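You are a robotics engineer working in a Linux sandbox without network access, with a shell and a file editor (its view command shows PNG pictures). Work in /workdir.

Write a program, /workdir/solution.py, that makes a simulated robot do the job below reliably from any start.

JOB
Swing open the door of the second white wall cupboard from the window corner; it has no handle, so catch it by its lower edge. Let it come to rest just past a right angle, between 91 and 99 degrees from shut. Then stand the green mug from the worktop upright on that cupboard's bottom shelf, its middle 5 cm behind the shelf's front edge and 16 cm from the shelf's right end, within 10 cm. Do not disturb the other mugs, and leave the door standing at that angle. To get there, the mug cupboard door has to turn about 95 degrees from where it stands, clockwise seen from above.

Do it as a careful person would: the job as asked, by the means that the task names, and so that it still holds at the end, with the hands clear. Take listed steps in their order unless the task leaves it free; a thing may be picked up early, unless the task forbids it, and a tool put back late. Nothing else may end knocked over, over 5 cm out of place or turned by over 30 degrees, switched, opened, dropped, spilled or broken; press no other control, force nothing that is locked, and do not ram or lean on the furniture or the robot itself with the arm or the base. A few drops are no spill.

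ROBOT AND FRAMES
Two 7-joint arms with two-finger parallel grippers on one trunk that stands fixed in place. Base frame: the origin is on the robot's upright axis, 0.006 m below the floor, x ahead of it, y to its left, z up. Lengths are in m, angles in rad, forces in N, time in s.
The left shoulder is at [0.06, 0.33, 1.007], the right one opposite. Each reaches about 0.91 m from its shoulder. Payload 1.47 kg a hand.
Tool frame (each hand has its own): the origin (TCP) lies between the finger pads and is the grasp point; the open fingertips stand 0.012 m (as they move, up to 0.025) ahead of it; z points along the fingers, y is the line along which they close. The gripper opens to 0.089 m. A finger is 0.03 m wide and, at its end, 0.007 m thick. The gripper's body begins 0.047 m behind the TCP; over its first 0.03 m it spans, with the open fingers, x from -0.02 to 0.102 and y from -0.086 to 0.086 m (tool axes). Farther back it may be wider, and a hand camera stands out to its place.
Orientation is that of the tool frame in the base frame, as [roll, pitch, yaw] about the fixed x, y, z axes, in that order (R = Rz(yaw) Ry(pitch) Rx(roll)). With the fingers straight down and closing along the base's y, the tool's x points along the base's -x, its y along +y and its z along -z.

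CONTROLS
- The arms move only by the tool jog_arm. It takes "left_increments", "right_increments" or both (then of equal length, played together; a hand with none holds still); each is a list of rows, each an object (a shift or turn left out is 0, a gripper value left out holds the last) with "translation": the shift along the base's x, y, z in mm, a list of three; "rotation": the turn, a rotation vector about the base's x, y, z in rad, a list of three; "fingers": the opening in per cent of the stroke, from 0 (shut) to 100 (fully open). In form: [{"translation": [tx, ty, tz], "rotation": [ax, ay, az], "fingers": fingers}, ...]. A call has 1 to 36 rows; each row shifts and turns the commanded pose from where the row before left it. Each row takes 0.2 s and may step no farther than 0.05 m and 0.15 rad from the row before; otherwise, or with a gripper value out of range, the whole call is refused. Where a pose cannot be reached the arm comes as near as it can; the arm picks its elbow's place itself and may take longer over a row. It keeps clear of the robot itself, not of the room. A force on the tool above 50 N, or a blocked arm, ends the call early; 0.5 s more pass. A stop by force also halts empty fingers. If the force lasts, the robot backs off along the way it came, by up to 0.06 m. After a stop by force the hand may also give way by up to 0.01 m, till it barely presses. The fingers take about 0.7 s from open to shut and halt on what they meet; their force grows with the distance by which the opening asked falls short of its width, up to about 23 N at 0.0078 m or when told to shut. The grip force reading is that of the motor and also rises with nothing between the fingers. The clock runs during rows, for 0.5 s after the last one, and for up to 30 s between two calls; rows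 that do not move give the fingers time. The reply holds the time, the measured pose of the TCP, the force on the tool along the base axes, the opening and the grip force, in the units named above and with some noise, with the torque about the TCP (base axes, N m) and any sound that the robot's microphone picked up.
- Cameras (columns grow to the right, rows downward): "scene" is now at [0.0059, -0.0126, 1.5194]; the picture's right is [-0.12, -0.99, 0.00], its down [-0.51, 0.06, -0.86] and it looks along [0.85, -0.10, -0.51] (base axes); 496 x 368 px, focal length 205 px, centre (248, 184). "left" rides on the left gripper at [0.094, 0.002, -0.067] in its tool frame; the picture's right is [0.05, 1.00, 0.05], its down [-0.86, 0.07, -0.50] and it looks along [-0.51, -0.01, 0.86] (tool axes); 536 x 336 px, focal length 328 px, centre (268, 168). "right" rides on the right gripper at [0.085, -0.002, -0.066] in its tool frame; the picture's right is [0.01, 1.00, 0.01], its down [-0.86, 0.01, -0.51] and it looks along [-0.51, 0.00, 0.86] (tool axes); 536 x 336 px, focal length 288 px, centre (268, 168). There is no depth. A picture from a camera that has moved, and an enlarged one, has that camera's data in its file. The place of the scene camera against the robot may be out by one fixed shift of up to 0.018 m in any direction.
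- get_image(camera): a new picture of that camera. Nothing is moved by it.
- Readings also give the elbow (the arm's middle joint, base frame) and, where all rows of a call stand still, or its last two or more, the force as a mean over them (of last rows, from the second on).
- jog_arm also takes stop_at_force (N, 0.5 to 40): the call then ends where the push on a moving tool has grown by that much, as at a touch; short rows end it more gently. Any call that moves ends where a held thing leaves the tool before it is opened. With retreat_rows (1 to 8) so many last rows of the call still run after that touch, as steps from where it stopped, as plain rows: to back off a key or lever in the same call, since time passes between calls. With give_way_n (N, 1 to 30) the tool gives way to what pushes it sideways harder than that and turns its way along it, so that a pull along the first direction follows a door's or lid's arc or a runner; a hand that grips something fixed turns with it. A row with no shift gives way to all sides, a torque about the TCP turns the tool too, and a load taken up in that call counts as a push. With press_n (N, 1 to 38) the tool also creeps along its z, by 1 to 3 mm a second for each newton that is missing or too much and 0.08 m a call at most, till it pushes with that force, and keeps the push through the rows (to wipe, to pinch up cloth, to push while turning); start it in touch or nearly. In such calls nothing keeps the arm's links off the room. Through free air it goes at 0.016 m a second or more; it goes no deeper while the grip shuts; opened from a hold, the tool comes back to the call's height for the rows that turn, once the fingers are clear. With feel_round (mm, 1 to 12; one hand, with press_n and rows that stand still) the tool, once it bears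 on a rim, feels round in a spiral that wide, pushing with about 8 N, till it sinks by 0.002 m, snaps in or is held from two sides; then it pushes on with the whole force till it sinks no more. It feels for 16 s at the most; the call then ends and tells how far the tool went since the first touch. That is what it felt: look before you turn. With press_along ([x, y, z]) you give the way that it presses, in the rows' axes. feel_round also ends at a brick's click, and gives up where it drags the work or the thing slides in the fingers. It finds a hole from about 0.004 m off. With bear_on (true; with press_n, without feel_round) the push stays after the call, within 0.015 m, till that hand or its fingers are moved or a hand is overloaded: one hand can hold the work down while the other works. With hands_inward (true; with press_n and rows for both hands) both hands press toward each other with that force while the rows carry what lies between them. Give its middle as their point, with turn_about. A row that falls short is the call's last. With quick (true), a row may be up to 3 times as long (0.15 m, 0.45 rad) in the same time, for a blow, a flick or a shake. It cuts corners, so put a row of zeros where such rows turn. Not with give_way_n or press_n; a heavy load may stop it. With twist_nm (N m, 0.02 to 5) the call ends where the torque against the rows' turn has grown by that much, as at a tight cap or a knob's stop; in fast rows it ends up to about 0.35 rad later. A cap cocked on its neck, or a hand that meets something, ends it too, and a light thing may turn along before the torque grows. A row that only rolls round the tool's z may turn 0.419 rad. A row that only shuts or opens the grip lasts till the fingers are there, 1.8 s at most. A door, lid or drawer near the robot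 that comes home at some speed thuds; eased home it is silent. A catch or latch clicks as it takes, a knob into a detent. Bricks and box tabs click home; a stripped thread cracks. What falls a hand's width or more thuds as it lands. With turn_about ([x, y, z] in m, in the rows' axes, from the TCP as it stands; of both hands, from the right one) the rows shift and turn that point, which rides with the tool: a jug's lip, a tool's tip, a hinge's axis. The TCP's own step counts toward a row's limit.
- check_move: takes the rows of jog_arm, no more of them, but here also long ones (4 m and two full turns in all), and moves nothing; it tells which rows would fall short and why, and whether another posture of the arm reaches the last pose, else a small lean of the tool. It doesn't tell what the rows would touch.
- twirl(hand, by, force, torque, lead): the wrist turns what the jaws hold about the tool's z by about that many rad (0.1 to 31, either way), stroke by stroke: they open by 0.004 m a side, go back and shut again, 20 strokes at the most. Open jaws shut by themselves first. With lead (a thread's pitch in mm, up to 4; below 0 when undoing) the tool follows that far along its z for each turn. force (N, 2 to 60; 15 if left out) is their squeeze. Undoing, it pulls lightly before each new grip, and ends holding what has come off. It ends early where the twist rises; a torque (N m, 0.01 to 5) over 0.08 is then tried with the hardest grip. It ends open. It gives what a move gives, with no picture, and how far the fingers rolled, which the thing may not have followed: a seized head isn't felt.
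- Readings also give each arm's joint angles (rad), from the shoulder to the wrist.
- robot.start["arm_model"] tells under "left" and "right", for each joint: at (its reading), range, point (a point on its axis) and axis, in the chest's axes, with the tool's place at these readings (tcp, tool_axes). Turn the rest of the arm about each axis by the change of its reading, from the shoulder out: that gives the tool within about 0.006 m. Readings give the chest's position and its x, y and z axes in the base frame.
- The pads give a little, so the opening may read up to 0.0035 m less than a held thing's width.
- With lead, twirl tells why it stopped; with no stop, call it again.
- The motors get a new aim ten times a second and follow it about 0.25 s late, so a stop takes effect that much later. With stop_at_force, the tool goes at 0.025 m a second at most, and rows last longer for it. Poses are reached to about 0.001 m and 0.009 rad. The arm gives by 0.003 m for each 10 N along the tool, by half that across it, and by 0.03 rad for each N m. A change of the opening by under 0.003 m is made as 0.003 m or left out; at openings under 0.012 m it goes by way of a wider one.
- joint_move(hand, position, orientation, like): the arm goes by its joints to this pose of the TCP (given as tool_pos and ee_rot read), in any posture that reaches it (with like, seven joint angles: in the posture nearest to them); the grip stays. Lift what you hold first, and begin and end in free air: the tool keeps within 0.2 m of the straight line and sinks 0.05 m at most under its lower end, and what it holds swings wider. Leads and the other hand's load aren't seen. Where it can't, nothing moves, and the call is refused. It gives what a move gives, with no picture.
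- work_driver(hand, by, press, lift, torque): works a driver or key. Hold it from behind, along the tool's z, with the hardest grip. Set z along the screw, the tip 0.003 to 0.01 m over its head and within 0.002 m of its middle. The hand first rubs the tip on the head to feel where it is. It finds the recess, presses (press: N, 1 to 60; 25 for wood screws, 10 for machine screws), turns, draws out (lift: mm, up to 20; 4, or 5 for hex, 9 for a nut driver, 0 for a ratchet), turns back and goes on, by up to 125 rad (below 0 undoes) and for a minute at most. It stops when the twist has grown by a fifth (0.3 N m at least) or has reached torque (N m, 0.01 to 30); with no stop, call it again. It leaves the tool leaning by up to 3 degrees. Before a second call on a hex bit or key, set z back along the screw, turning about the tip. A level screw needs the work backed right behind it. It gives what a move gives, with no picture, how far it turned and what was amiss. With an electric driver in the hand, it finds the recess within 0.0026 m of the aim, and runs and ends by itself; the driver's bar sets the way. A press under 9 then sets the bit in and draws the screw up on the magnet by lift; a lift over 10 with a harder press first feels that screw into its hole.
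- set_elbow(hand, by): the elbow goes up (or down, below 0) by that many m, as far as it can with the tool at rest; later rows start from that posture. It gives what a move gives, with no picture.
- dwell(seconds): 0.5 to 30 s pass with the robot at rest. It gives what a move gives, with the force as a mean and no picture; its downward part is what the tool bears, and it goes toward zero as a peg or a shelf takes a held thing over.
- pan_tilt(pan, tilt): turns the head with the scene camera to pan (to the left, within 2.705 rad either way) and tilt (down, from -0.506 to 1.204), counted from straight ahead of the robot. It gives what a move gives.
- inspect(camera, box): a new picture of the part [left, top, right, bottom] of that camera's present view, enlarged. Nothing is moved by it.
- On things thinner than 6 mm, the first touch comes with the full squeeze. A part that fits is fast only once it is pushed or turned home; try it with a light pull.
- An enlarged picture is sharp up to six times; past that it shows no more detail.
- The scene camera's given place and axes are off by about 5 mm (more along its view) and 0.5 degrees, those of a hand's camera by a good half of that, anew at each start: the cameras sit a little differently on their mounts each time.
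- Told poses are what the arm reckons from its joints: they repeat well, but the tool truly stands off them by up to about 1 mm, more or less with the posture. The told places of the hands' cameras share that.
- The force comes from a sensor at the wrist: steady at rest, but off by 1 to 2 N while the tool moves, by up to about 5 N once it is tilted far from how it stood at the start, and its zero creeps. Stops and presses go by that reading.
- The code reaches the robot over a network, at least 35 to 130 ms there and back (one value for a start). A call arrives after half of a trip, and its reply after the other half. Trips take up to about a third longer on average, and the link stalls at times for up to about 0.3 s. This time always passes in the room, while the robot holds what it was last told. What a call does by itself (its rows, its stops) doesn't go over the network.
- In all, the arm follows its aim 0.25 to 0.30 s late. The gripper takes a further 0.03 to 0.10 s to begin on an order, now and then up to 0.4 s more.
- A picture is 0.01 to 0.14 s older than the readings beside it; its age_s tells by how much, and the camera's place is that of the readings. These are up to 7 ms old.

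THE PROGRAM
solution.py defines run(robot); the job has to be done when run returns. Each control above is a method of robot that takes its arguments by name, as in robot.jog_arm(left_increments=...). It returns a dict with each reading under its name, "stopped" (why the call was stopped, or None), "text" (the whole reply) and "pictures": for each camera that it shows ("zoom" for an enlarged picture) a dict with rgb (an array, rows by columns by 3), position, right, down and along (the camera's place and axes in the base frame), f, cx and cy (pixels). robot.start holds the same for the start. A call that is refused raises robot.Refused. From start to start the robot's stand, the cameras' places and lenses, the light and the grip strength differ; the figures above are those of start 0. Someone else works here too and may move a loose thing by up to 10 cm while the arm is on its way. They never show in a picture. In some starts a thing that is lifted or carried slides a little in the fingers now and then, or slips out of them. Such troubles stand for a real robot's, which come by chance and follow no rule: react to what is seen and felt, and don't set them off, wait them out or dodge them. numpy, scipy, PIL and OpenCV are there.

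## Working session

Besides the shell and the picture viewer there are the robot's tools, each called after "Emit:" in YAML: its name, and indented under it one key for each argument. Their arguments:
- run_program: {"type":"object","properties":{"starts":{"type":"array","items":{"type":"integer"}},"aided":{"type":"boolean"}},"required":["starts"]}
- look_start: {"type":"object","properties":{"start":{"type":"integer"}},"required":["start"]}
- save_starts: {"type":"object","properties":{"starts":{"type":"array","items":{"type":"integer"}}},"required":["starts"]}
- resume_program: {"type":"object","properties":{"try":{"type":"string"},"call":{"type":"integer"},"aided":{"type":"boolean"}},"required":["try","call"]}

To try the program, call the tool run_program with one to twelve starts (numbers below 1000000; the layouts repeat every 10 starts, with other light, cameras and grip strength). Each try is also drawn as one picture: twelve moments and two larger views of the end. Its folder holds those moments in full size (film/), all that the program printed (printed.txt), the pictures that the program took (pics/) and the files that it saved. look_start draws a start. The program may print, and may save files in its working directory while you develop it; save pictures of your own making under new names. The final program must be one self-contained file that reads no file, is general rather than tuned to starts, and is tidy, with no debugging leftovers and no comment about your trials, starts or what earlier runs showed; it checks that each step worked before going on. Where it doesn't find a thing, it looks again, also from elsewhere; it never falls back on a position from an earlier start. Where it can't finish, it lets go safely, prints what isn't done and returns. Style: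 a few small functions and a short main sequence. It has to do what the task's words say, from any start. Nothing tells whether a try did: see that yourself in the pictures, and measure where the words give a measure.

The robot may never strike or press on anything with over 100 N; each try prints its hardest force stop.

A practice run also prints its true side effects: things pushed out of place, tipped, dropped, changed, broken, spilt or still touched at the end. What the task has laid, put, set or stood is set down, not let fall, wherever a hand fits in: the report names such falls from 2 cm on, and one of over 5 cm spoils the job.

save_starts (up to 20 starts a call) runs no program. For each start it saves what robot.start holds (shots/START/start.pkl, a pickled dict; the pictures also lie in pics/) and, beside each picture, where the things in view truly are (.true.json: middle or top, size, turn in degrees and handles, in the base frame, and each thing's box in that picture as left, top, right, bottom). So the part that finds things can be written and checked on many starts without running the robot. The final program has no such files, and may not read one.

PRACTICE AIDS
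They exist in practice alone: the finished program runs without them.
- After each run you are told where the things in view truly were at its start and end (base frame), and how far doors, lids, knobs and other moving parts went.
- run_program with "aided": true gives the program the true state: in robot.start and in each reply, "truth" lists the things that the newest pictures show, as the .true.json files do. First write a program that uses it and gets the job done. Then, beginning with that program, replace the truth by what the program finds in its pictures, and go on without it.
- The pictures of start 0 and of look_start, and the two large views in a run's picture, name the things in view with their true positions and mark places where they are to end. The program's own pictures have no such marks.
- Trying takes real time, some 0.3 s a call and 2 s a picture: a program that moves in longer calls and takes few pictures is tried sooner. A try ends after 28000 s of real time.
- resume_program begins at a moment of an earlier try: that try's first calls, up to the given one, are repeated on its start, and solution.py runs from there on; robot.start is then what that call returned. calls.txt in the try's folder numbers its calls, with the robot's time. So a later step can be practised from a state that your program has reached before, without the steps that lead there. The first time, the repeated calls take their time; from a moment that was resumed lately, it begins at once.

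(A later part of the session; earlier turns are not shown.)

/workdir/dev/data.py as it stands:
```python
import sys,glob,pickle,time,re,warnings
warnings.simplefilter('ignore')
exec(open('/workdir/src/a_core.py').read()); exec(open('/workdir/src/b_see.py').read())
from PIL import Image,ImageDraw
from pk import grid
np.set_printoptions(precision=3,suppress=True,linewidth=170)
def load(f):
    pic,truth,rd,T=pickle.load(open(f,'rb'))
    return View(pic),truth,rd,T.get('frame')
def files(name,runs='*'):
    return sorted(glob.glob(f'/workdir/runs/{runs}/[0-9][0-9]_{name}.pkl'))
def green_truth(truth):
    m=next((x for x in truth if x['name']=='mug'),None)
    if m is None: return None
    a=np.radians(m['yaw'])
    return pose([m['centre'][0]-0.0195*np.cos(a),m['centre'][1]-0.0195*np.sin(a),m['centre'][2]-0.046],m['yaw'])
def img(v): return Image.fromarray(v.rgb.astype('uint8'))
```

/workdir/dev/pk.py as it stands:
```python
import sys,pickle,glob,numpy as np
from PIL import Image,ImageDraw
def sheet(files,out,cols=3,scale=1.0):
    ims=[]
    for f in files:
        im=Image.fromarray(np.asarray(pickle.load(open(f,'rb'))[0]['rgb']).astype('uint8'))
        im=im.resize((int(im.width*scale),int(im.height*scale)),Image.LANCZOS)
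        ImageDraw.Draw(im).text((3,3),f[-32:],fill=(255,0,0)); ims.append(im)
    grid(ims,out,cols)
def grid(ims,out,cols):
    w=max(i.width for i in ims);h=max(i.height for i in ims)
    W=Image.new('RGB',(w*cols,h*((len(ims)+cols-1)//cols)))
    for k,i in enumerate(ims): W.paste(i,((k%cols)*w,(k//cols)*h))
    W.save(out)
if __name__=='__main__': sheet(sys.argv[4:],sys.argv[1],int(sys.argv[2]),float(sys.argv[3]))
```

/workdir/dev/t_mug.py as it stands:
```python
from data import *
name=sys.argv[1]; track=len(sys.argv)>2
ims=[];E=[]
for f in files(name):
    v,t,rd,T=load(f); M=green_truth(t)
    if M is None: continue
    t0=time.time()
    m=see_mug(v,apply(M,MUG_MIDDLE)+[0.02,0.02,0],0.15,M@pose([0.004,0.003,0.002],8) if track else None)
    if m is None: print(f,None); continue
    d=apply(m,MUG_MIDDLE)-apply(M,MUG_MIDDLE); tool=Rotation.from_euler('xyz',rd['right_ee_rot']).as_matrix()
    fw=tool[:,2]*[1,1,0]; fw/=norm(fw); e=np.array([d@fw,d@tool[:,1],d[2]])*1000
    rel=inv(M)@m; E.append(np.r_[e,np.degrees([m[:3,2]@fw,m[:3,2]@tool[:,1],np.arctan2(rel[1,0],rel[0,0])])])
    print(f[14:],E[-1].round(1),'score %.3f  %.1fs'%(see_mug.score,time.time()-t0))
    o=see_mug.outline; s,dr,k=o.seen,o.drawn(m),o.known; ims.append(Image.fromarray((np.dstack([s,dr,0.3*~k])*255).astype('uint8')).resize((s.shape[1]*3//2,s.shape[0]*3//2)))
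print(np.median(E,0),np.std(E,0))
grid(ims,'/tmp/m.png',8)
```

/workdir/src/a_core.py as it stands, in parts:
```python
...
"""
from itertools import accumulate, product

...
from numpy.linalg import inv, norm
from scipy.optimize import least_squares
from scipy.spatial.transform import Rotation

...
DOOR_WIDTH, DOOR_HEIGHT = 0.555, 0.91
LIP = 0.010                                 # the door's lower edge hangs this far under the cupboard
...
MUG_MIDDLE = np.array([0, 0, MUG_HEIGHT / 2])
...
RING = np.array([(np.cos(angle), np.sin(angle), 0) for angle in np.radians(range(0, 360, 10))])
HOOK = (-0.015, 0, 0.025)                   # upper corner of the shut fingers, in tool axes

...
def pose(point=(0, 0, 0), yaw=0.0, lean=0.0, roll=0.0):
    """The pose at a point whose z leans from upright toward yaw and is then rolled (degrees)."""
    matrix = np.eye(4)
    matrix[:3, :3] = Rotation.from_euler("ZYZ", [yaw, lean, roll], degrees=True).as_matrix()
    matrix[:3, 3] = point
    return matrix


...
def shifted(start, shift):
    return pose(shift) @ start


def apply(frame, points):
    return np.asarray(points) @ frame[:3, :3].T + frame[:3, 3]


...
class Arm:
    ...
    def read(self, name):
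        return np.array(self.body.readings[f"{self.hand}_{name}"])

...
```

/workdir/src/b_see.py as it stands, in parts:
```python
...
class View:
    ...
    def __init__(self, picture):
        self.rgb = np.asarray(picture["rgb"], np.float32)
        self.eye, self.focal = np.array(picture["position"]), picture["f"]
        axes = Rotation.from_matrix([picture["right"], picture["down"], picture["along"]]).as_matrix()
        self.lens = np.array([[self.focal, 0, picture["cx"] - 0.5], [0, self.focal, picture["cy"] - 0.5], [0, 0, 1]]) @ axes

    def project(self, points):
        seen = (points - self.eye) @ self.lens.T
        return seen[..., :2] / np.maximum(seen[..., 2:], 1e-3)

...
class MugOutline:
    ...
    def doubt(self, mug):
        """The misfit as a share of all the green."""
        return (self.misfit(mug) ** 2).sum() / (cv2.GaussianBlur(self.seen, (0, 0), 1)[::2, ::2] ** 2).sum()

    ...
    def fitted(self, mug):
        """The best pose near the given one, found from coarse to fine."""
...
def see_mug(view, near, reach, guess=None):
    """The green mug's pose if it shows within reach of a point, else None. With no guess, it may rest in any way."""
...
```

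View /tmp/c.png

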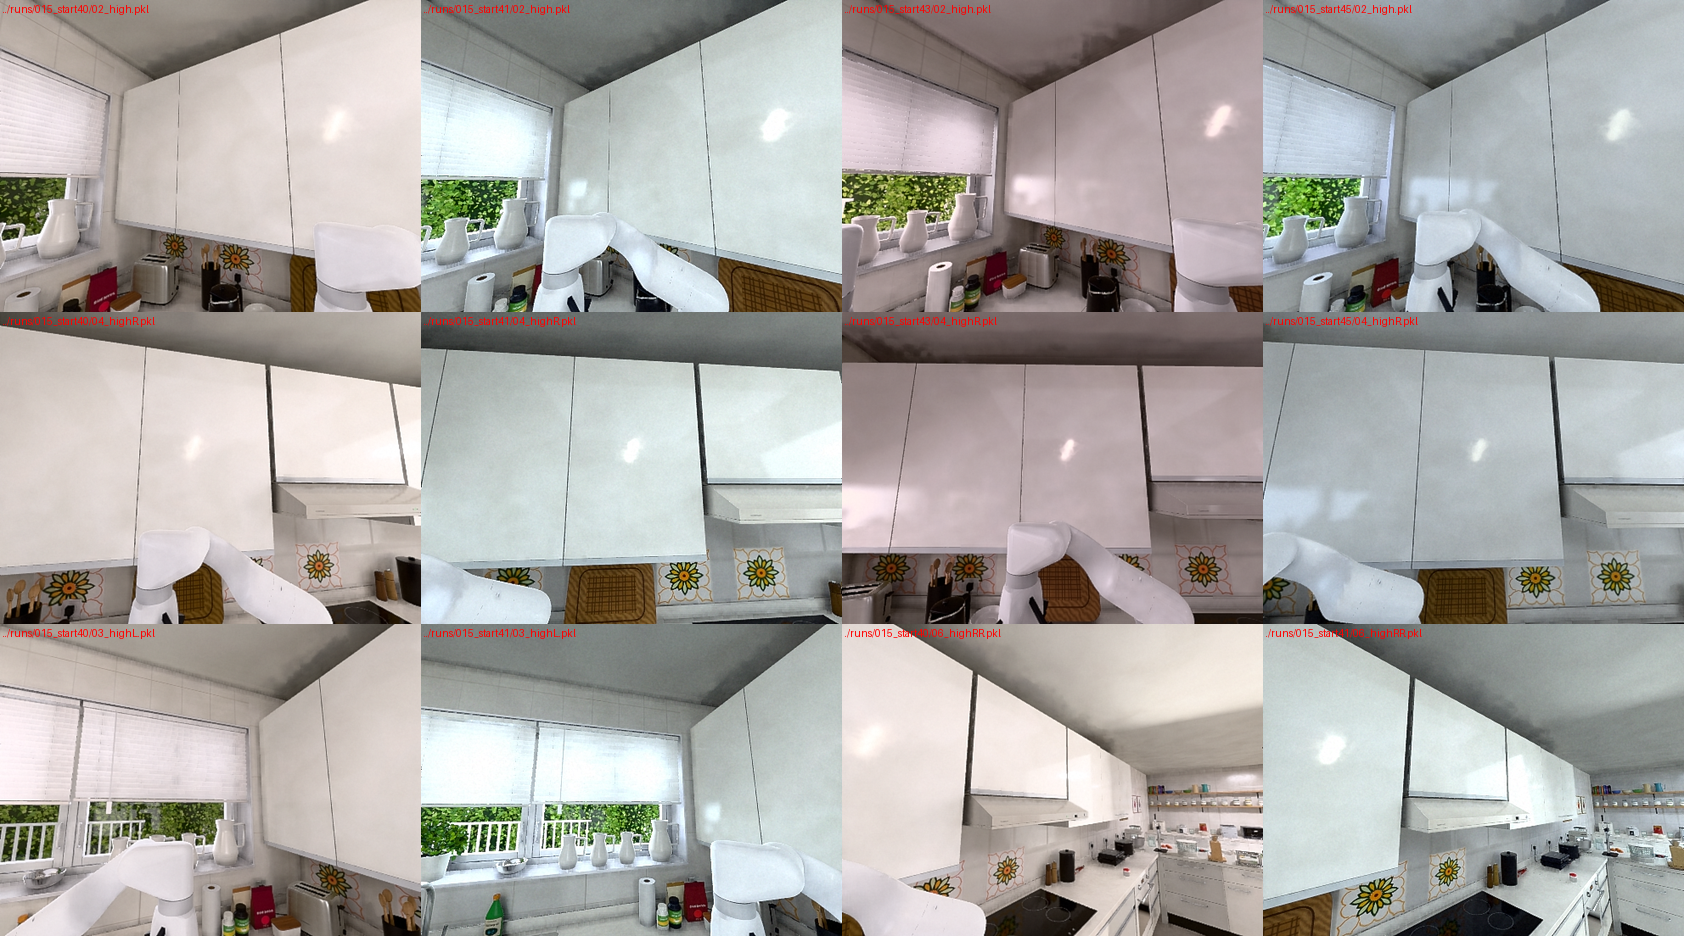

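```bash
cd /workdir && cat > src/b_lines.py <<'E'


def contrast(view, frames, start, end, seam=False):
    """How well a line of each frame shows, up to 1: as a dark seam, or as an edge that is brighter on its right."""
    frames = np.asarray(frames)
    points = np.linspace(start, end, 40) @ frames[..., :3, :3].swapaxes(-1, -2) + frames[..., None, :3, 3]
    pixels = view.project(points)
    along = np.gradient(pixels, axis=-2)
    aside = along[..., ::-1] * [-1, 1] / norm(along, axis=-1, keepdims=True)
    left, middle, right = (map_coordinates(view.light, (pixels + step * aside).T[::-1], order=1, cval=np.nan).T
                           for step in np.array([-1, 0, 1]) * (3 if seam else 1))
    rise = np.nan_to_num(np.minimum(left, right) - middle if seam else right - left)
    return (rise / (abs(rise) + (0.03 if seam else 0.1))).mean(-1)


def clearest(view, frames, *line_ends, seam=False):
    """The frame in which a line shows best, and how well."""
    frames = np.reshape(frames, (-1, 4, 4))
    scores = contrast(view, frames, *line_ends, seam)
    return frames[scores.argmax()], scores.max()


def turns(angles):
    return np.array([[pose(yaw=angle)] for angle in angles])


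def shifts(direction, lengths):
    return np.array([pose(length * np.array(direction)) for length in lengths])


def see_cupboard(view):
    """The cupboard's frame from the top edge of the row, its end at the corner and the door's two seams, or None."""
    heading = np.degrees(np.arctan2(view.lens[2, 1], view.lens[2, 0]))
    tops = pose(view.eye, heading) @ turns(range(-70, 30)) @ pose((1, 0, 0)) @ shifts(UP, np.arange(0.5, 1.5, 0.005))
    top, _ = clearest(view, tops, (0, 2, 0), (0, -0.5, 0))
    top, _ = clearest(view, top @ turns(np.arange(-2, 2, 0.1)) @ shifts(UP, np.arange(-0.03, 0.03, 0.001)), (0, 2, 0), (0, -0.5, 0))
    seams = top @ shifts(LEFT, np.arange(-1, 2, 0.002))
    prof = contrast(view, seams, (0, 0, -0.03), (0, 0, -0.8), seam=True)
    peaks, _ = find_peaks(prof, height=0.3, distance=30)
    see_cupboard.log = [prof[peaks], np.sort(prof[find_peaks(prof, distance=30)[0]])[::-1][len(peaks)].round(2)]
    for free, hinge in pairwise(seams[peaks]):
        ray = hinge[:3, 3] - view.eye
        frame = shifted(hinge, ray * (DOOR_WIDTH / norm(hinge - free) - 1) - [0, 0, DOOR_HEIGHT])
        first, beyond = (contrast(view, frame, (0, left + 0.3, DOOR_HEIGHT), (0, left, DOOR_HEIGHT)) for left in (0.1, 0.65))
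        see_cupboard.log.append((first.round(2), beyond.round(2)))
        if first > 0.4 > beyond:
            return frame
    return None


def see_corner(view, frame):
    """The cupboard's frame from a close look up at its door: lower edge, free seam and top edge; or None."""
    corner = pose((0, -DOOR_WIDTH, -LIP))
    places = frame @ corner @ turns(np.arange(-4, 4, 0.2)) @ shifts(UP, np.arange(-0.05, 0.05, 0.0005))
    place, lower = clearest(view, places, (0, -0.05, 0), (0, 0.4, 0))
    place, seam = clearest(view, place @ shifts(LEFT, np.arange(-0.07, 0.07, 0.0005)), (0, 0, 0.02), (0, 0, 0.12), seam=True)
    places = shifts(place[:3, 3] - view.eye, np.arange(-0.3, 0.3, 0.004)) @ place
    place, top = clearest(view, places, (0, 1.1, DOOR_HEIGHT + LIP), (0, 0.3, DOOR_HEIGHT + LIP))
    see_corner.log = np.array([lower, seam, top])
    return place @ inv(corner) if min(lower, seam, top) > 0.2 else None
E
python - <<'E'
import re
p='/workdir/src/a_core.py'; s=open(p).read()
s=s.replace("from itertools import accumulate, product","from itertools import accumulate, pairwise, product")
s=s.replace("from scipy.optimize import least_squares\n","from scipy.ndimage import map_coordinates\nfrom scipy.optimize import least_squares\nfrom scipy.signal import find_peaks\n")
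s=s.replace("HOOK = (","LEFT, UP = np.eye(3)[1:]\nHOOK = (")
open(p,'w').write(s)
p='/workdir/src/b_see.py'; s=open(p).read()
s=s.replace("""        self.eye, self.focal""","""        self.light = np.log(cv2.GaussianBlur(self.rgb.mean(-1), (0, 0), 0.6) + 10)
        self.eye, self.focal""")
open(p,'w').write(s)
p='/workdir/dev/data.py'; s=open(p).read()
s=s.replace("exec(open('/workdir/src/b_see.py').read())","exec(open('/workdir/src/b_see.py').read()); exec(open('/workdir/src/b_lines.py').read())")
open(p,'w').write(s)
E
python --version
cat > dev/t_cup.py <<'E'
from data import *
def err(T,F):
    r=inv(T)@F; return np.r_[r[:3,3]*1000, apply(r,[0,-DOOR_WIDTH,0])*1000+[0,555,0], np.degrees(np.arctan2(r[1,0],r[0,0]))].round(1)
E=[]
for name in sys.argv[1:]:
  for f in files(name):
    v,t,rd,T=load(f); t0=time.time()
    if name=='lip':
        if '/012' in f or '/013' in f: continue
        rng=np.random.default_rng(len(E)); F=see_corner(v,T@pose((0,-0.555,0))@pose(rng.uniform(-.02,.02,3),rng.uniform(-2,2))@pose((0,0.555,0))); log=see_corner.log
    else: F=see_cupboard(v); log=see_cupboard.log
    if F is not None: E.append(err(T,F))
    print(f[14:],None if F is None else E[-1],re.sub(r'np.float64|array','',str(log)),'%.1f'%(time.time()-t0))
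print(np.mean(E,0),np.std(E,0))
E
cd dev && python t_cup.py high && python t_cup.py lip
```

```text
Python 3.13.15
015_start40/02_high.pkl [-9.5 -7.4 -2.6 -8.1 -7.4 -2.6  0.1] [([0.908, 0.69 , 0.819, 0.67 ], dtype=float32), np.float32(0.06), (np.float32(0.78), np.float32(-0.0))] 0.2
015_start41/02_high.pkl [-12.9  -0.4 -11.  -15.   -0.4 -11.   -0.2] [([0.91 , 0.655, 0.822], dtype=float32), np.float32(0.01), (np.float32(0.84), np.float32(0.11))] 0.2
015_start42/02_high.pkl [1.8 0.7 6.2 7.3 0.7 6.2 0.6] [([0.899, 0.439, 0.805], dtype=float32), np.float32(0.16), (np.float32(0.83), np.float32(-0.0))] 0.2
015_start43/02_high.pkl [  3.3 -10.9  -0.6   7.5 -10.9  -0.6   0.4] [([0.918, 0.883, 0.831, 0.515, 0.33 ], dtype=float32), np.float32(-0.0), (np.float32(0.85), np.float32(0.06))] 0.2
015_start44/02_high.pkl [ -9.5  14.1   4.6 -10.3  14.1   4.6  -0.1] [([0.935, 0.816, 0.846, 0.448], dtype=float32), np.float32(0.09), (np.float32(0.8), np.float32(0.12))] 0.2
015_start45/02_high.pkl [-11.5  -3.6 -10.5  -4.   -3.5 -10.5   0.8] [([0.908, 0.768, 0.822, 0.332], dtype=float32), np.float32(0.01), (np.float32(0.81), np.float32(0.05))] 0.2
015_start46/02_high.pkl [-10.3  -2.4 -19.2  -8.3  -2.4 -19.2   0.2] [([0.947, 0.876, 0.821, 0.557], dtype=float32), np.float32(0.13), (np.float32(0.82), np.float32(0.12))] 0.2
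015_start47/02_high.pkl [ 3.2 -5.3 -6.2  4.  -5.3 -6.2  0.1] [([0.946, 0.536, 0.778, 0.799], dtype=float32), np.float32(0.02), (np.float32(0.78), np.float32(0.01))] 0.2
015_start48/02_high.pkl [-9.   8.7 -1.9 -0.6  8.8 -1.9  0.9] [([0.943, 0.706, 0.836], dtype=float32), np.float32(0.0), (np.float32(0.85), np.float32(0.12))] 0.2
015_start49/02_high.pkl [-10.9  -0.8  -0.5  -6.6  -0.8  -0.5   0.5] [([0.928, 0.829, 0.858], dtype=float32), np.float32(0.27), (np.float32(0.82), np.float32(0.19))] 0.2
015_start50/02_high.pkl [-17.9  -5.    0.6 -21.   -5.    0.6  -0.3] [([0.919, 0.67 , 0.828], dtype=float32), np.float32(0.19), (np.float32(0.83), np.float32(0.04))] 0.2
015_start55/02_high.pkl [-1.   2.2 -8.1  2.3  2.2 -8.1  0.3] [([0.925, 0.781, 0.831, 0.538], dtype=float32), np.float32(0.0), (np.float32(0.86), np.float32(0.03))] 0.2
[-7.017 -0.842 -4.1   -4.4   -0.825 -4.1    0.275] [6.708 6.567 6.911 8.49  6.576 6.911 0.365]
014_start10/02_lip.pkl [ 1.2 -6.6 -4.1  3.8 -6.6 -4.1  0.3] [0.896 0.941 0.595] 0.1
014_start11/02_lip.pkl [-14.4 -10.1 -16.  -12.5 -10.1 -16.    0.2] [0.896 0.951 0.504] 0.1
014_start13/02_lip.pkl [-5.6 -6.9 -7.5 -0.1 -6.8 -7.5  0.6] [0.693 0.921 0.584] 0.1
014_start15/02_lip.pkl [-1.  -1.3  0.   2.2 -1.3  0.   0.3] [0.67  0.96  0.502] 0.1
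014_start16/02_lip.pkl [ 1.7 -0.1 -0.8  0.9 -0.1 -0.8 -0.1] [0.681 0.957 0.634] 0.1
014_start17/02_lip.pkl [-0.1 -0.6 -3.4  1.3 -0.6 -3.4  0.1] [0.914 0.944 0.609] 0.1
014_start19/02_lip.pkl [ 3.1 -0.5 -2.6  2.1 -0.5 -2.6 -0.1] [0.91  0.956 0.659] 0.1
014_start20/02_lip.pkl [-8.  -8.4 -9.  -7.1 -8.4 -9.   0.1] [0.814 0.934 0.654] 0.1
014_start23/02_lip.pkl [-3.8 -2.1 -5.3 -0.4 -2.1 -5.3  0.4] [0.603 0.955 0.562] 0.1
014_start25/02_lip.pkl [-10.   -1.5  -6.1  -1.2  -1.4  -6.1   0.9] [0.76  0.941 0.652] 0.1
014_start29/02_lip.pkl [3.7 1.7 0.6 5.7 1.7 0.6 0.2] [0.876 0.953 0.637] 0.1
014_start32/02_lip.pkl [-8.  -1.3 -8.7 -3.  -1.3 -8.7  0.5] [0.668 0.949 0.524] 0.1
[-3.433 -3.142 -5.242 -0.692 -3.125 -5.242  0.283] [5.54  3.638 4.478 4.745 3.634 4.478 0.276]
```

```bash
cd /workdir && python - <<'E'
p='/workdir/src/b_lines.py'; s=open(p).read()
s=s[:s.index("def see_corner")]+'''def see_corner(view, frame):
    """The cupboard's frame, whose height is known, from a close look up at the door's lower corner; or None."""
    corner = pose((0, -DOOR_WIDTH, -LIP))
    places = frame @ corner @ turns(np.arange(-3, 3, 0.1)) @ shifts(INWARD, np.arange(-0.04, 0.04, 0.0005))
    place, edge = clearest(view, places, (0, -0.05, 0), (0, 0.2, 0))
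    place, seam = clearest(view, place @ shifts(LEFT, np.arange(-0.04, 0.04, 0.0005)), (0, 0, 0.02), (0, 0, 0.1), seam=True)
    see_corner.log = np.array([edge, seam])
    return place @ inv(corner) if min(edge, seam) > 0.4 else None


def see_door(view, frame):
    """The door's angle from the run of its top edge; 0 where it does not stand out from the row."""
    angles = np.arange(10, 110, 0.25)
    tops = frame @ turns(-angles) @ shifts(UP, DOOR_HEIGHT + np.arange(-0.04, 0.04, 0.002))
    scores = abs(contrast(view, tops, (0.02, -0.02, 0), (0.02, 0.03 - DOOR_WIDTH, 0))).max(1)
    see_door.log = scores.max(), scores[abs(angles - angles[scores.argmax()]) > 8].max()
    return angles[scores.argmax()] if scores.max() > 0.3 else 0.0
'''
open(p,'w').write(s)
p='/workdir/src/a_core.py'; s=open(p).read()
s=s.replace("LEFT, UP = np.eye(3)[1:]","INWARD, LEFT, UP = np.eye(3)")
open(p,'w').write(s)
E
cd dev && sed -i 's/pose(rng.uniform(-.02,.02,3),/pose(rng.uniform(-.02,.02,3)*[1,1,0],/' t_cup.py && python t_cup.py lip && cat > t_door.py <<'E'
from data import *
E=[]
for f in files('door')+files('high')+files('first')[:6]:
    v,t,rd,T=load(f)
    d=next((x for x in t if x['name']=='mug cupboard door'),{'now':0})['now']
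    a=see_door(v,T)
    if d>5: E.append(a-d)
    print(f[14:],d,a,round(a-d,2),np.array(see_door.log))
print(np.mean(E),np.std(E))
E
python t_door.py
```

```text
014_start10/02_lip.pkl [ 7.3 -4.7  0.   7.  -4.7  0.  -0. ] [0.89  0.935] 0.1
014_start11/02_lip.pkl [-0.3 -1.5  0.   1.5 -1.5  0.   0.2] [0.923 0.952] 0.1
014_start13/02_lip.pkl [-0.1 -2.9  0.   6.4 -2.9  0.   0.7] [0.932 0.909] 0.1
014_start15/02_lip.pkl [4.2 3.1 0.  8.3 3.2 0.  0.4] [0.895 0.939] 0.1
014_start16/02_lip.pkl [ 2.5  0.5  0.   1.7  0.5  0.  -0.1] [0.925 0.953] 0.1
014_start17/02_lip.pkl [2.8 1.3 0.  4.2 1.3 0.  0.1] [0.924 0.932] 0.1
014_start19/02_lip.pkl [ 5.5  1.2  0.   4.5  1.2  0.  -0.1] [0.924 0.956] 0.1
014_start20/02_lip.pkl [-0.9 -3.1  0.   1.1 -3.1  0.   0.2] [0.915 0.928] 0.1
014_start23/02_lip.pkl [ 7.7  4.6  0.  10.1  4.6  0.   0.3] [0.875 0.941] 0.1
014_start25/02_lip.pkl [-4.7  1.7  0.   4.1  1.8  0.   0.9] [0.884 0.94 ] 0.1
014_start29/02_lip.pkl [ 4.8  1.3  0.   4.7  1.3  0.  -0. ] [0.911 0.953] 0.1
014_start32/02_lip.pkl [0.1 4.1 0.  5.1 4.2 0.  0.5] [0.869 0.943] 0.1
[2.408 0.467 0.    4.892 0.492 0.    0.258] [3.547 2.818 0.    2.628 2.84  0.    0.304]
012_start0/06_door.pkl 93.8 93.25 -0.55 [0.806 0.405]
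012_start0/18_door.pkl 93.8 93.25 -0.55 [0.802 0.401]
012_start1/06_door.pkl 93.7 93.5 -0.2 [0.846 0.355]
012_start1/18_door.pkl 93.7 93.5 -0.2 [0.846 0.338]
013_start2/06_door.pkl 94.9 95.0 0.1 [0.863 0.294]
013_start2/18_door.pkl 94.9 95.0 0.1 [0.863 0.293]
013_start4/06_door.pkl 95.0 95.5 0.5 [0.872 0.352]
013_start4/19_door.pkl 95.0 95.5 0.5 [0.872 0.349]
013_start5/06_door.pkl 79.9 79.5 -0.4 [0.614 0.259]
013_start5/08_door.pkl 95.2 94.75 -0.45 [0.709 0.28 ]
013_start6/06_door.pkl 94.8 95.25 0.45 [0.829 0.377]
013_start6/18_door.pkl 94.8 95.75 0.95 [0.828 0.365]
013_start7/06_door.pkl 95.2 94.75 -0.45 [0.814 0.252]
013_start7/18_door.pkl 95.2 94.5 -0.7 [0.811 0.249]
013_start8/06_door.pkl 95.0 95.75 0.75 [0.783 0.358]
013_start8/20_door.pkl 95.0 95.75 0.75 [0.786 0.381]
013_start9/06_door.pkl 95.2 96.0 0.8 [0.836 0.297]
014_start10/03_door.pkl 93.6 93.25 -0.35 [0.829 0.298]
014_start10/16_door.pkl 93.6 93.25 -0.35 [0.825 0.296]
014_start11/03_door.pkl 95.2 95.25 0.05 [0.818 0.288]
014_start11/16_door.pkl 95.2 95.25 0.05 [0.816 0.29 ]
014_start13/03_door.pkl 94.6 94.5 -0.1 [0.716 0.284]
014_start13/16_door.pkl 94.6 94.5 -0.1 [0.715 0.248]
014_start15/03_door.pkl 95.2 95.0 -0.2 [0.793 0.301]
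014_start15/16_door.pkl 95.2 95.5 0.3 [0.794 0.311]
014_start16/03_door.pkl 95.1 95.5 0.4 [0.757 0.342]
014_start16/16_door.pkl 95.1 95.5 0.4 [0.754 0.373]
014_start17/03_door.pkl 94.9 94.75 -0.15 [0.603 0.307]
014_start17/18_door.pkl 94.9 94.75 -0.15 [0.607 0.288]
014_start19/03_door.pkl 95.0 95.5 0.5 [0.776 0.326]
014_start19/16_door.pkl 95.0 95.5 0.5 [0.774 0.328]
014_start20/03_door.pkl 93.5 93.0 -0.5 [0.875 0.273]
014_start20/18_door.pkl 93.5 93.0 -0.5 [0.876 0.292]
014_start23/03_door.pkl 95.3 95.5 0.2 [0.825 0.269]
014_start23/18_door.pkl 95.3 95.25 -0.05 [0.821 0.272]
014_start25/03_door.pkl 95.3 95.0 -0.3 [0.776 0.417]
014_start25/16_door.pkl 95.3 95.0 -0.3 [0.774 0.434]
014_start29/03_door.pkl 95.1 95.25 0.15 [0.767 0.258]
014_start29/16_door.pkl 95.1 95.25 0.15 [0.77  0.266]
014_start32/03_door.pkl 94.9 94.75 -0.15 [0.857 0.302]
014_start32/16_door.pkl 94.9 94.75 -0.15 [0.855 0.306]
015_start40/02_high.pkl 0.0 0.0 0.0 [0.224 0.2  ]
015_start41/02_high.pkl 0.0 10.0 10.0 [0.306 0.231]
015_start42/02_high.pkl 0.0 0.0 0.0 [0.263 0.2  ]
015_start43/02_high.pkl 0.0 10.5 10.5 [0.373 0.265]
015_start44/02_high.pkl 0.0 0.0 0.0 [0.276 0.265]
015_start45/02_high.pkl 0.0 0.0 0.0 [0.271 0.244]
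015_start46/02_high.pkl 0.0 0.0 0.0 [0.247 0.183]
015_start47/02_high.pkl 0.0 0.0 0.0 [0.279 0.2  ]
015_start48/02_high.pkl 0.0 104.5 104.5 [0.314 0.238]
015_start49/02_high.pkl 0.0 0.0 0.0 [0.219 0.195]
015_start50/02_high.pkl 0.0 0.0 0.0 [0.225 0.186]
015_start55/02_high.pkl 0.0 0.0 0.0 [0.267 0.262]
012_start0/01_first.pkl 0.0 0.0 0.0 [0.125 0.101]
012_start1/01_first.pkl 0.0 0.0 0.0 [0.056 0.046]
013_start2/01_first.pkl 0.0 0.0 0.0 [0. 0.]
013_start3/01_first.pkl 0.0 0.0 0.0 [0.12  0.089]
013_start4/01_first.pkl 0.0 0.0 0.0 [0.108 0.099]
013_start5/01_first.pkl 0.0 0.0 0.0 [0. 0.]
0.018292682926829267 0.4188771427019719
```

Emit:
save_starts:
  starts: [1000,1011,1022,1033,1044,1055,1066,1077,1088,1099,20001,30002,40003,50004,60005,70006,80007,90008,123459,987650]

```text
shots/1000: start.pkl, pics/000_scene.true.json, pics/000_right.true.json, pics/000_left.true.json
shots/1011: start.pkl, pics/000_scene.true.json, pics/000_right.true.json, pics/000_left.true.json
shots/1022: start.pkl, pics/000_scene.true.json, pics/000_right.true.json, pics/000_left.true.json
shots/1033: start.pkl, pics/000_scene.true.json, pics/000_right.true.json, pics/000_left.true.json
shots/1044: start.pkl, pics/000_scene.true.json, pics/000_right.true.json, pics/000_left.true.json
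shots/1055: start.pkl, pics/000_scene.true.json, pics/000_right.true.json, pics/000_left.true.json
shots/1066: start.pkl, pics/000_scene.true.json, pics/000_right.true.json, pics/000_left.true.json
shots/1077: start.pkl, pics/000_scene.true.json, pics/000_right.true.json, pics/000_left.true.json
shots/1088: start.pkl, pics/000_scene.true.json, pics/000_right.true.json, pics/000_left.true.json
shots/1099: start.pkl, pics/000_scene.true.json, pics/000_right.true.json, pics/000_left.true.json
shots/20001: start.pkl, pics/000_scene.true.json, pics/000_right.true.json, pics/000_left.true.json
shots/30002: start.pkl, pics/000_scene.true.json, pics/000_right.true.json, pics/000_left.true.json
shots/40003: start.pkl, pics/000_scene.true.json, pics/000_right.true.json, pics/000_left.true.json
shots/50004: start.pkl, pics/000_scene.true.json, pics/000_right.true.json, pics/000_left.true.json
shots/60005: start.pkl, pics/000_scene.true.json, pics/000_right.true.json, pics/000_left.true.json
shots/70006: start.pkl, pics/000_scene.true.json, pics/000_right.true.json, pics/000_left.true.json
shots/80007: start.pkl, pics/000_scene.true.json, pics/000_right.true.json, pics/000_left.true.json
shots/90008: start.pkl, pics/000_scene.true.json, pics/000_right.true.json, pics/000_left.true.json
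shots/123459: start.pkl, pics/000_scene.true.json, pics/000_right.true.json, pics/000_left.true.json
shots/987650: start.pkl, pics/000_scene.true.json, pics/000_right.true.json, pics/000_left.true.json
```

```bash
cd /workdir && python - <<'E'
import glob,json
for d in sorted(glob.glob('shots/*'),key=lambda s:(int(s[6:])%10,int(s[6:]))):
    T={}
    for f in glob.glob(d+'/pics/*.true.json'):
        for t in json.load(open(f))['things']: T[t['name']]=t
    door=T.get('mug cupboard door',{}); m=T.get('mug',{})
    print(d, door.get('now'), door.get('pivot'), m.get('centre'), m.get('yaw'), m.get('size'), [k for k in T if k not in('mug','mug cupboard door')])
E
```

```text
shots/0 0.0 [0.999, -0.024, 1.341] [0.565, -0.387, 0.962] -40.0 [0.117, 0.078, 0.092] []
shots/10 0.0 [0.999, -0.024, 1.341] [0.565, -0.387, 0.962] -40.0 [0.117, 0.078, 0.092] []
shots/1000 0.0 [0.999, -0.024, 1.341] [0.565, -0.387, 0.962] -40.0 [0.117, 0.078, 0.092] []
shots/987650 0.0 [0.999, -0.024, 1.341] [0.565, -0.387, 0.962] -40.0 [0.117, 0.078, 0.092] []
shots/1 0.0 [0.663, -0.83, 1.329] [0.105, -0.73, 0.95] -90.0 [0.117, 0.078, 0.092] []
shots/11 0.0 [0.663, -0.83, 1.329] [0.105, -0.73, 0.95] -90.0 [0.117, 0.078, 0.092] []
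shots/1011 0.0 [0.663, -0.83, 1.329] [0.105, -0.73, 0.95] -90.0 [0.117, 0.078, 0.092] []
shots/20001 0.0 [0.663, -0.83, 1.329] [0.105, -0.73, 0.95] -90.0 [0.117, 0.078, 0.092] []
shots/2 0.0 [0.699, -0.806, 1.343] [0.138, -0.734, 0.964] -87.0 [0.117, 0.078, 0.092] []
shots/12 0.0 [0.699, -0.806, 1.343] [0.138, -0.734, 0.964] -87.0 [0.117, 0.078, 0.092] []
shots/1022 0.0 [0.699, -0.806, 1.343] [0.138, -0.734, 0.964] -87.0 [0.117, 0.078, 0.092] []
shots/30002 0.0 [0.699, -0.806, 1.343] [0.138, -0.734, 0.964] -87.0 [0.117, 0.078, 0.092] []
shots/3 0.0 [1.004, -0.128, 1.339] [0.534, -0.444, 0.96] -46.0 [0.117, 0.078, 0.092] []
shots/13 0.0 [1.004, -0.128, 1.339] [0.534, -0.444, 0.96] -46.0 [0.117, 0.078, 0.092] []
shots/1033 0.0 [1.004, -0.128, 1.339] [0.534, -0.444, 0.96] -46.0 [0.117, 0.078, 0.092] []
shots/40003 0.0 [1.004, -0.128, 1.339] [0.534, -0.444, 0.96] -46.0 [0.117, 0.078, 0.092] []
shots/4 0.0 [0.717, -0.806, 1.337] [0.154, -0.742, 0.958] -86.0 [0.117, 0.078, 0.092] []
shots/14 0.0 [0.717, -0.806, 1.337] [0.154, -0.742, 0.958] -86.0 [0.117, 0.078, 0.092] []
shots/1044 0.0 [0.717, -0.806, 1.337] [0.154, -0.742, 0.958] -86.0 [0.117, 0.078, 0.092] []
shots/50004 0.0 [0.717, -0.806, 1.337] [0.154, -0.742, 0.958] -86.0 [0.117, 0.078, 0.092] []
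shots/5 0.0 [0.705, -0.696, 1.326] [0.141, -0.643, 0.947] -85.0 [0.117, 0.078, 0.092] ['kettle lid']
shots/15 0.0 [0.705, -0.696, 1.326] [0.141, -0.643, 0.947] -85.0 [0.117, 0.078, 0.092] ['kettle lid']
shots/1055 0.0 [0.705, -0.696, 1.326] [0.141, -0.643, 0.947] -85.0 [0.117, 0.078, 0.092] ['kettle lid']
shots/60005 0.0 [0.705, -0.696, 1.326] [0.141, -0.643, 0.947] -85.0 [0.117, 0.078, 0.092] ['kettle lid']
shots/6 0.0 [0.976, -0.235, 1.331] [0.481, -0.509, 0.952] -51.0 [0.117, 0.078, 0.092] []
shots/16 0.0 [0.976, -0.235, 1.331] [0.481, -0.509, 0.952] -51.0 [0.117, 0.078, 0.092] []
shots/1066 0.0 [0.976, -0.235, 1.331] [0.481, -0.509, 0.952] -51.0 [0.117, 0.078, 0.092] []
shots/70006 0.0 [0.976, -0.235, 1.331] [0.481, -0.509, 0.952] -51.0 [0.117, 0.078, 0.092] []
shots/7 0.0 [0.666, -0.767, 1.339] [0.102, -0.712, 0.96] -85.0 [0.117, 0.078, 0.092] []
shots/17 0.0 [0.666, -0.767, 1.339] [0.102, -0.712, 0.96] -85.0 [0.117, 0.078, 0.092] []
shots/1077 0.0 [0.666, -0.767, 1.339] [0.102, -0.712, 0.96] -85.0 [0.117, 0.078, 0.092] []
shots/80007 0.0 [0.666, -0.767, 1.339] [0.102, -0.712, 0.96] -85.0 [0.117, 0.078, 0.092] []
shots/8 0.0 [0.798, -0.717, 1.342] [0.235, -0.661, 0.963] -85.0 [0.117, 0.078, 0.092] []
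shots/18 0.0 [0.798, -0.717, 1.342] [0.235, -0.661, 0.963] -85.0 [0.117, 0.078, 0.092] []
shots/1088 0.0 [0.798, -0.717, 1.342] [0.235, -0.661, 0.963] -85.0 [0.117, 0.078, 0.092] []
shots/90008 0.0 [0.798, -0.717, 1.342] [0.235, -0.661, 0.963] -85.0 [0.117, 0.078, 0.092] []
shots/9 0.0 [0.624, -0.785, 1.341] [0.065, -0.694, 0.962] -89.0 [0.117, 0.078, 0.092] []
shots/19 0.0 [0.624, -0.785, 1.341] [0.065, -0.694, 0.962] -89.0 [0.117, 0.078, 0.092] []
shots/1099 0.0 [0.624, -0.785, 1.341] [0.065, -0.694, 0.962] -89.0 [0.117, 0.078, 0.092] []
shots/123459 0.0 [0.624, -0.785, 1.341] [0.065, -0.694, 0.962] -89.0 [0.117, 0.078, 0.092] []
```

```bash
cd /workdir/dev && python t_mug.py hover 2>&1 | tail -32; cp /tmp/m.png /tmp/m1.png; python t_mug.py near track | tail -28
```

```text
012_start0/07_hover.pkl [-10.6   1.1   3.9   1.5   0.2  -0.6] score 0.007  0.3s
012_start1/07_hover.pkl [-4.7  2.8  5.2  2.1  0.1 -2.7] score 0.010  0.4s
013_start2/07_hover.pkl [-2.7 -1.2 -2.9  1.7 -0.7 -2. ] score 0.010  0.3s
013_start4/07_hover.pkl [-3.  -5.5  2.6  1.7 -0.3 -2.8] score 0.026  0.3s
013_start4/08_hover.pkl [-2.5 -3.4  2.9  1.7 -0.8 -2.2] score 0.023  0.4s
013_start6/07_hover.pkl [ 0.6 -1.7 -1.   1.8 -0.1 -1.3] score 0.010  0.4s
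013_start7/07_hover.pkl [-6.3  1.5 -0.1  1.6 -1.1 -2.2] score 0.028  0.4s
013_start8/07_hover.pkl [-6.  20.8  4.1  1.4 -0.1 -2.6] score 0.011  0.4s
013_start8/08_hover.pkl [-9.   4.3  3.9  1.6 -0.4 -1.1] score 0.009  0.4s
013_start8/09_hover.pkl [-8.8  3.3  3.8  1.7 -0.3 -2.3] score 0.011  0.4s
014_start10/06_hover.pkl [-7.9 -2.1  2.   1.7 -0.7 -2.5] score 0.009  0.3s
014_start11/06_hover.pkl [-7.9  1.3  4.4  1.8 -0.3 -1.5] score 0.029  0.4s
014_start13/06_hover.pkl [-8.3 -2.6  4.5  2.   0.8 -0.9] score 0.011  0.4s
014_start15/06_hover.pkl [-0.9  0.9  0.2  1.3 -0.2 -2.2] score 0.023  0.3s
014_start16/06_hover.pkl [-2.3  0.7  0.7  1.3  0.9 -1.2] score 0.021  0.4s
014_start17/06_hover.pkl [-3.4  0.6  1.5  1.4 -0.3 -1.8] score 0.024  0.3s
014_start17/08_hover.pkl [-3.9  0.8  2.4  1.5 -0.2 -2. ] score 0.024  0.3s
014_start19/06_hover.pkl [-0.7 -0.4  1.1  1.2  0.2 -1.6] score 0.025  0.3s
014_start20/06_hover.pkl [-7.6  1.1 -0.3  1.7 -0.1  9. ] score 0.007  0.3s
014_start20/08_hover.pkl [-7.7  0.2 -0.1  1.5  0.1 -4.8] score 0.006  0.3s
014_start23/06_hover.pkl [-17.   -7.1   8.2   1.7  -0.4  -1.5] score 0.009  0.4s
014_start23/08_hover.pkl [-6.2  0.6  8.4  1.7 -0.5 -1.3] score 0.009  0.4s
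014_start25/06_hover.pkl [-9.8 -3.9  6.8  1.6  0.4 -1.5] score 0.019  0.4s
014_start29/06_hover.pkl [ 0.5 -2.3  0.1  1.6  0.  -1.9] score 0.026  0.3s
014_start32/06_hover.pkl [-2.1  1.5  2.7  1.4 -0.1 -2.4] score 0.021  0.4s
[-6.05   0.6    2.563  1.641 -0.166 -1.929] [3.991 4.92  2.759 0.194 0.445 2.3  ]
012_start0/08_near.pkl [-9.6  1.1  2.2  1.3  0.2 13.8] score 0.007  0.1s
012_start1/08_near.pkl [-3.5  2.3  3.7  1.6  0.3 -2.6] score 0.009  0.1s
013_start2/08_near.pkl [-1.3 -1.4 -4.7  0.9 -0.9 -1.9] score 0.009  0.1s
013_start4/09_near.pkl [-0.6 -3.5  0.8  0.7 -0.9 -1.5] score 0.027  0.0s
013_start6/08_near.pkl [ 1.4 -1.5 -2.3  1.2 -0.1 -0.3] score 0.009  0.1s
013_start7/08_near.pkl [-4.7  1.8 -0.7  0.3 -0.6 -1.3] score 0.033  0.1s
013_start8/10_near.pkl [-7.8  3.1  2.3  1.2 -0.  -2.2] score 0.009  0.1s
014_start10/07_near.pkl [-7.1 -2.1  1.2  1.5 -0.  -4.2] score 0.008  0.1s
014_start11/07_near.pkl [-5.9  1.2  3.4  0.4 -0.1 -1.3] score 0.043  0.1s
014_start13/07_near.pkl [-7.1 -3.   3.2  1.1  0.9 -3.2] score 0.057  0.1s
014_start15/07_near.pkl [ 3.6  1.  -2.8 -1.2 -0.5 -1. ] score 0.059  0.1s
014_start16/07_near.pkl [-0.4  0.8 -0.9  0.2  0.8 -1. ] score 0.038  0.1s
014_start17/07_near.pkl [-6.7 -0.2  1.5  1.1 -0.5 -3.2] score 0.013  0.1s
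014_start17/09_near.pkl [-1.6  1.1  0.9  0.5  0.1 -1.2] score 0.074  0.1s
014_start19/07_near.pkl [ 0.9 -0.  -1.2 -0.  -0.1 -1.2] score 0.038  0.1s
014_start20/07_near.pkl [-6.5 -3.4 -1.5  1.2 -0.1  0.3] score 0.005  0.1s
014_start20/09_near.pkl [-6.5  1.  -2.1  1.2 -0.3  5.1] score 0.006  0.1s
014_start23/07_near.pkl [-5.3 -0.1  6.5  1.  -0.3 -5.2] score 0.006  0.1s
014_start23/09_near.pkl [-4.5  0.3  6.5  1.2 -0.1  6. ] score 0.009  0.1s
014_start25/07_near.pkl [-8.  -3.1  4.6  0.4  0.7 -0.8] score 0.048  0.1s
014_start29/07_near.pkl [ 3.  -2.2 -1.7 -0.4 -0.5 -1.2] score 0.049  0.1s
014_start32/07_near.pkl [ 0.6  2.   0.7 -0.2 -0.1 -2. ] score 0.053  0.1s
[-4.614  0.131  0.847  0.937 -0.111 -1.232] [3.825 1.945 2.915 0.675 0.472 3.945]
```

View /tmp/m1.png

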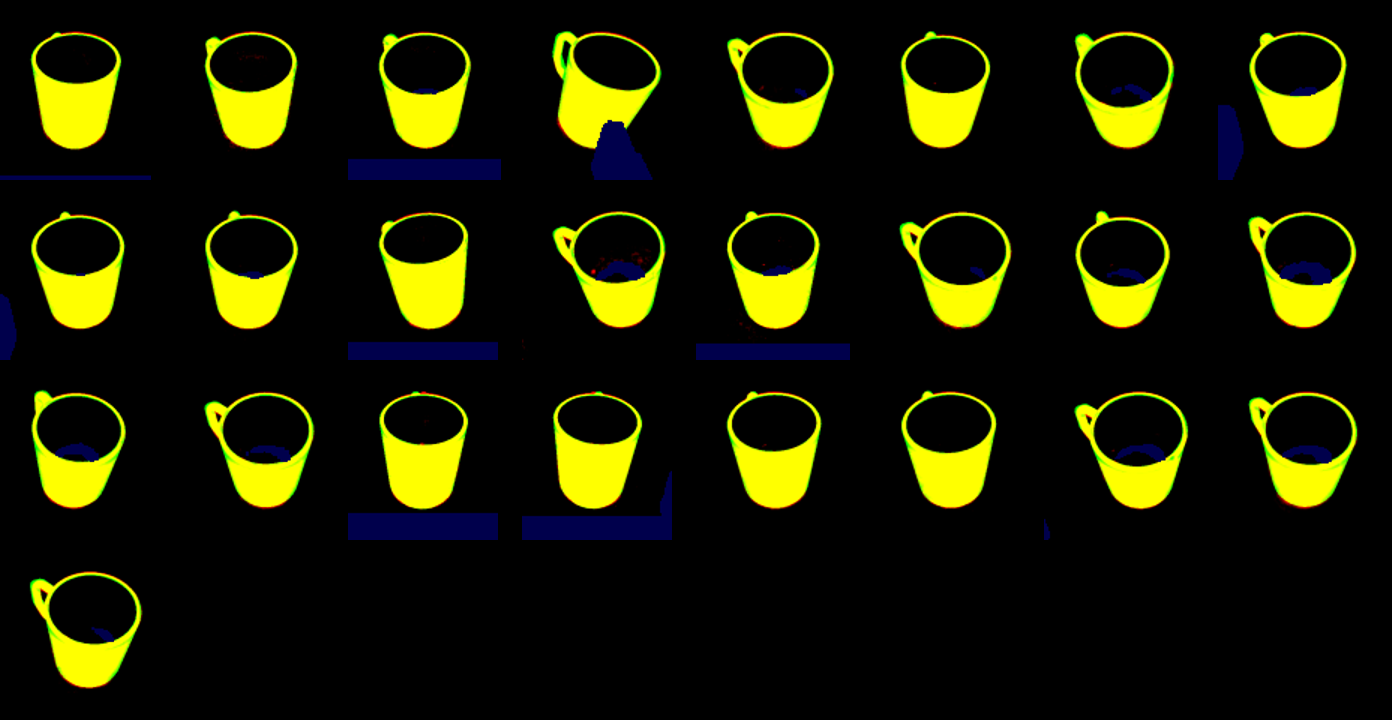

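```bash
cd /workdir/dev && cat > /tmp/cal.py <<'E'
import sys; sys.path.insert(0,'/workdir/dev')
import data
from data import *
from scipy.optimize import minimize
S=[]
for f in files('hover','014*')[:14:2]+files('near','014*')[1:14:3]:
    v,t,rd,T=load(f); M=green_truth(t)
    m=see_mug(v,apply(M,MUG_MIDDLE),0.15,M); S.append((see_mug.outline,m,M))
def setp(p):
    p=p/1000
    data.MUG_OUTLINE=((p[0],0),(p[1],p[2]),(p[3],p[4]),(p[5],0.092)); data.MUG_MOUTH=p[6]
def cost(p,show=False):
    setp(p); c=0; E=[]
    for o,m,M in S:
        k=o.fitted(m); c+=o.doubt(k)
        fw=M[:3,3]-o.view.eye; fw[2]=0; fw/=norm(fw); d=apply(k,MUG_MIDDLE)-apply(M,MUG_MIDDLE)
        E.append([1000*d@fw,1000*d[2],np.degrees(k[:3,2]@fw)])
    E=np.median(E,0)
    if show: print(p.round(1),c/len(S),E)
    return c/len(S)+2e-4*(E[0]**2+E[1]**2)+2e-3*E[2]**2
p=np.array([31,35,8,37,50,39,35.]); cost(p,True)
r=minimize(cost,p,method='Nelder-Mead',options=dict(maxfev=220,initial_simplex=np.vstack([p,p+np.diag([2,1.5,-3,1,10,1,1])])))
cost(r.x,True)
E
time python /tmp/cal.py
```

```text
[31. 35.  8. 37. 50. 39. 35.] 0.022724286 [-5.629  2.171  1.438]
[30.3 34.7 -4.1 32.4 29.6 39.4 36.1] 0.012384996 [-0.772 -1.341  0.31 ]
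real	1m38.177s
user	3m15.040s
sys	0m0.092s
```

```bash
cd /workdir/dev && sed -i '/^p=np.array/,$d' /tmp/cal.py && cat >> /tmp/cal.py <<'E'
for r0,z0,r1,mo in [(35,0,39,35),(35,0,39.5,36),(36,0,39.5,36),(35,-2,39.5,36),(35,-3,39.5,36),(34.5,-4,39.5,36),(36,0,40,36.5)]:
    cost(np.array([30,r0,z0,30,30,r1,mo]),True)
E
time python /tmp/cal.py; python pk.py /tmp/c.png 3 1.0 ../runs/014_start{10,11,13}/07_near.pkl ../runs/014_start{10,11,13}/08_round.pkl ../runs/014_start10/{10_carry0,11_carry2,12_carry7}.pkl
```

```text
[30 35  0 30 30 39 35] 0.018546294 [-2.953  0.818  0.063]
[30.  35.   0.  30.  30.  39.5 36. ] 0.012767558 [-1.702 -1.109  0.926]
[30.  36.   0.  30.  30.  39.5 36. ] 0.014597186 [-0.231 -1.975  0.349]
[30.  35.  -2.  30.  30.  39.5 36. ] 0.0127260685 [-0.937 -1.424  0.544]
[30.  35.  -3.  30.  30.  39.5 36. ] 0.012815527 [-0.644 -1.66   0.323]
[30.  34.5 -4.  30.  30.  39.5 36. ] 0.012650005 [-0.976 -1.401  0.357]
[30.  36.   0.  30.  30.  40.  36.5] 0.013300798 [ 0.555 -3.1    0.83 ]
real	0m3.909s
user	0m7.510s
sys	0m0.076s
```

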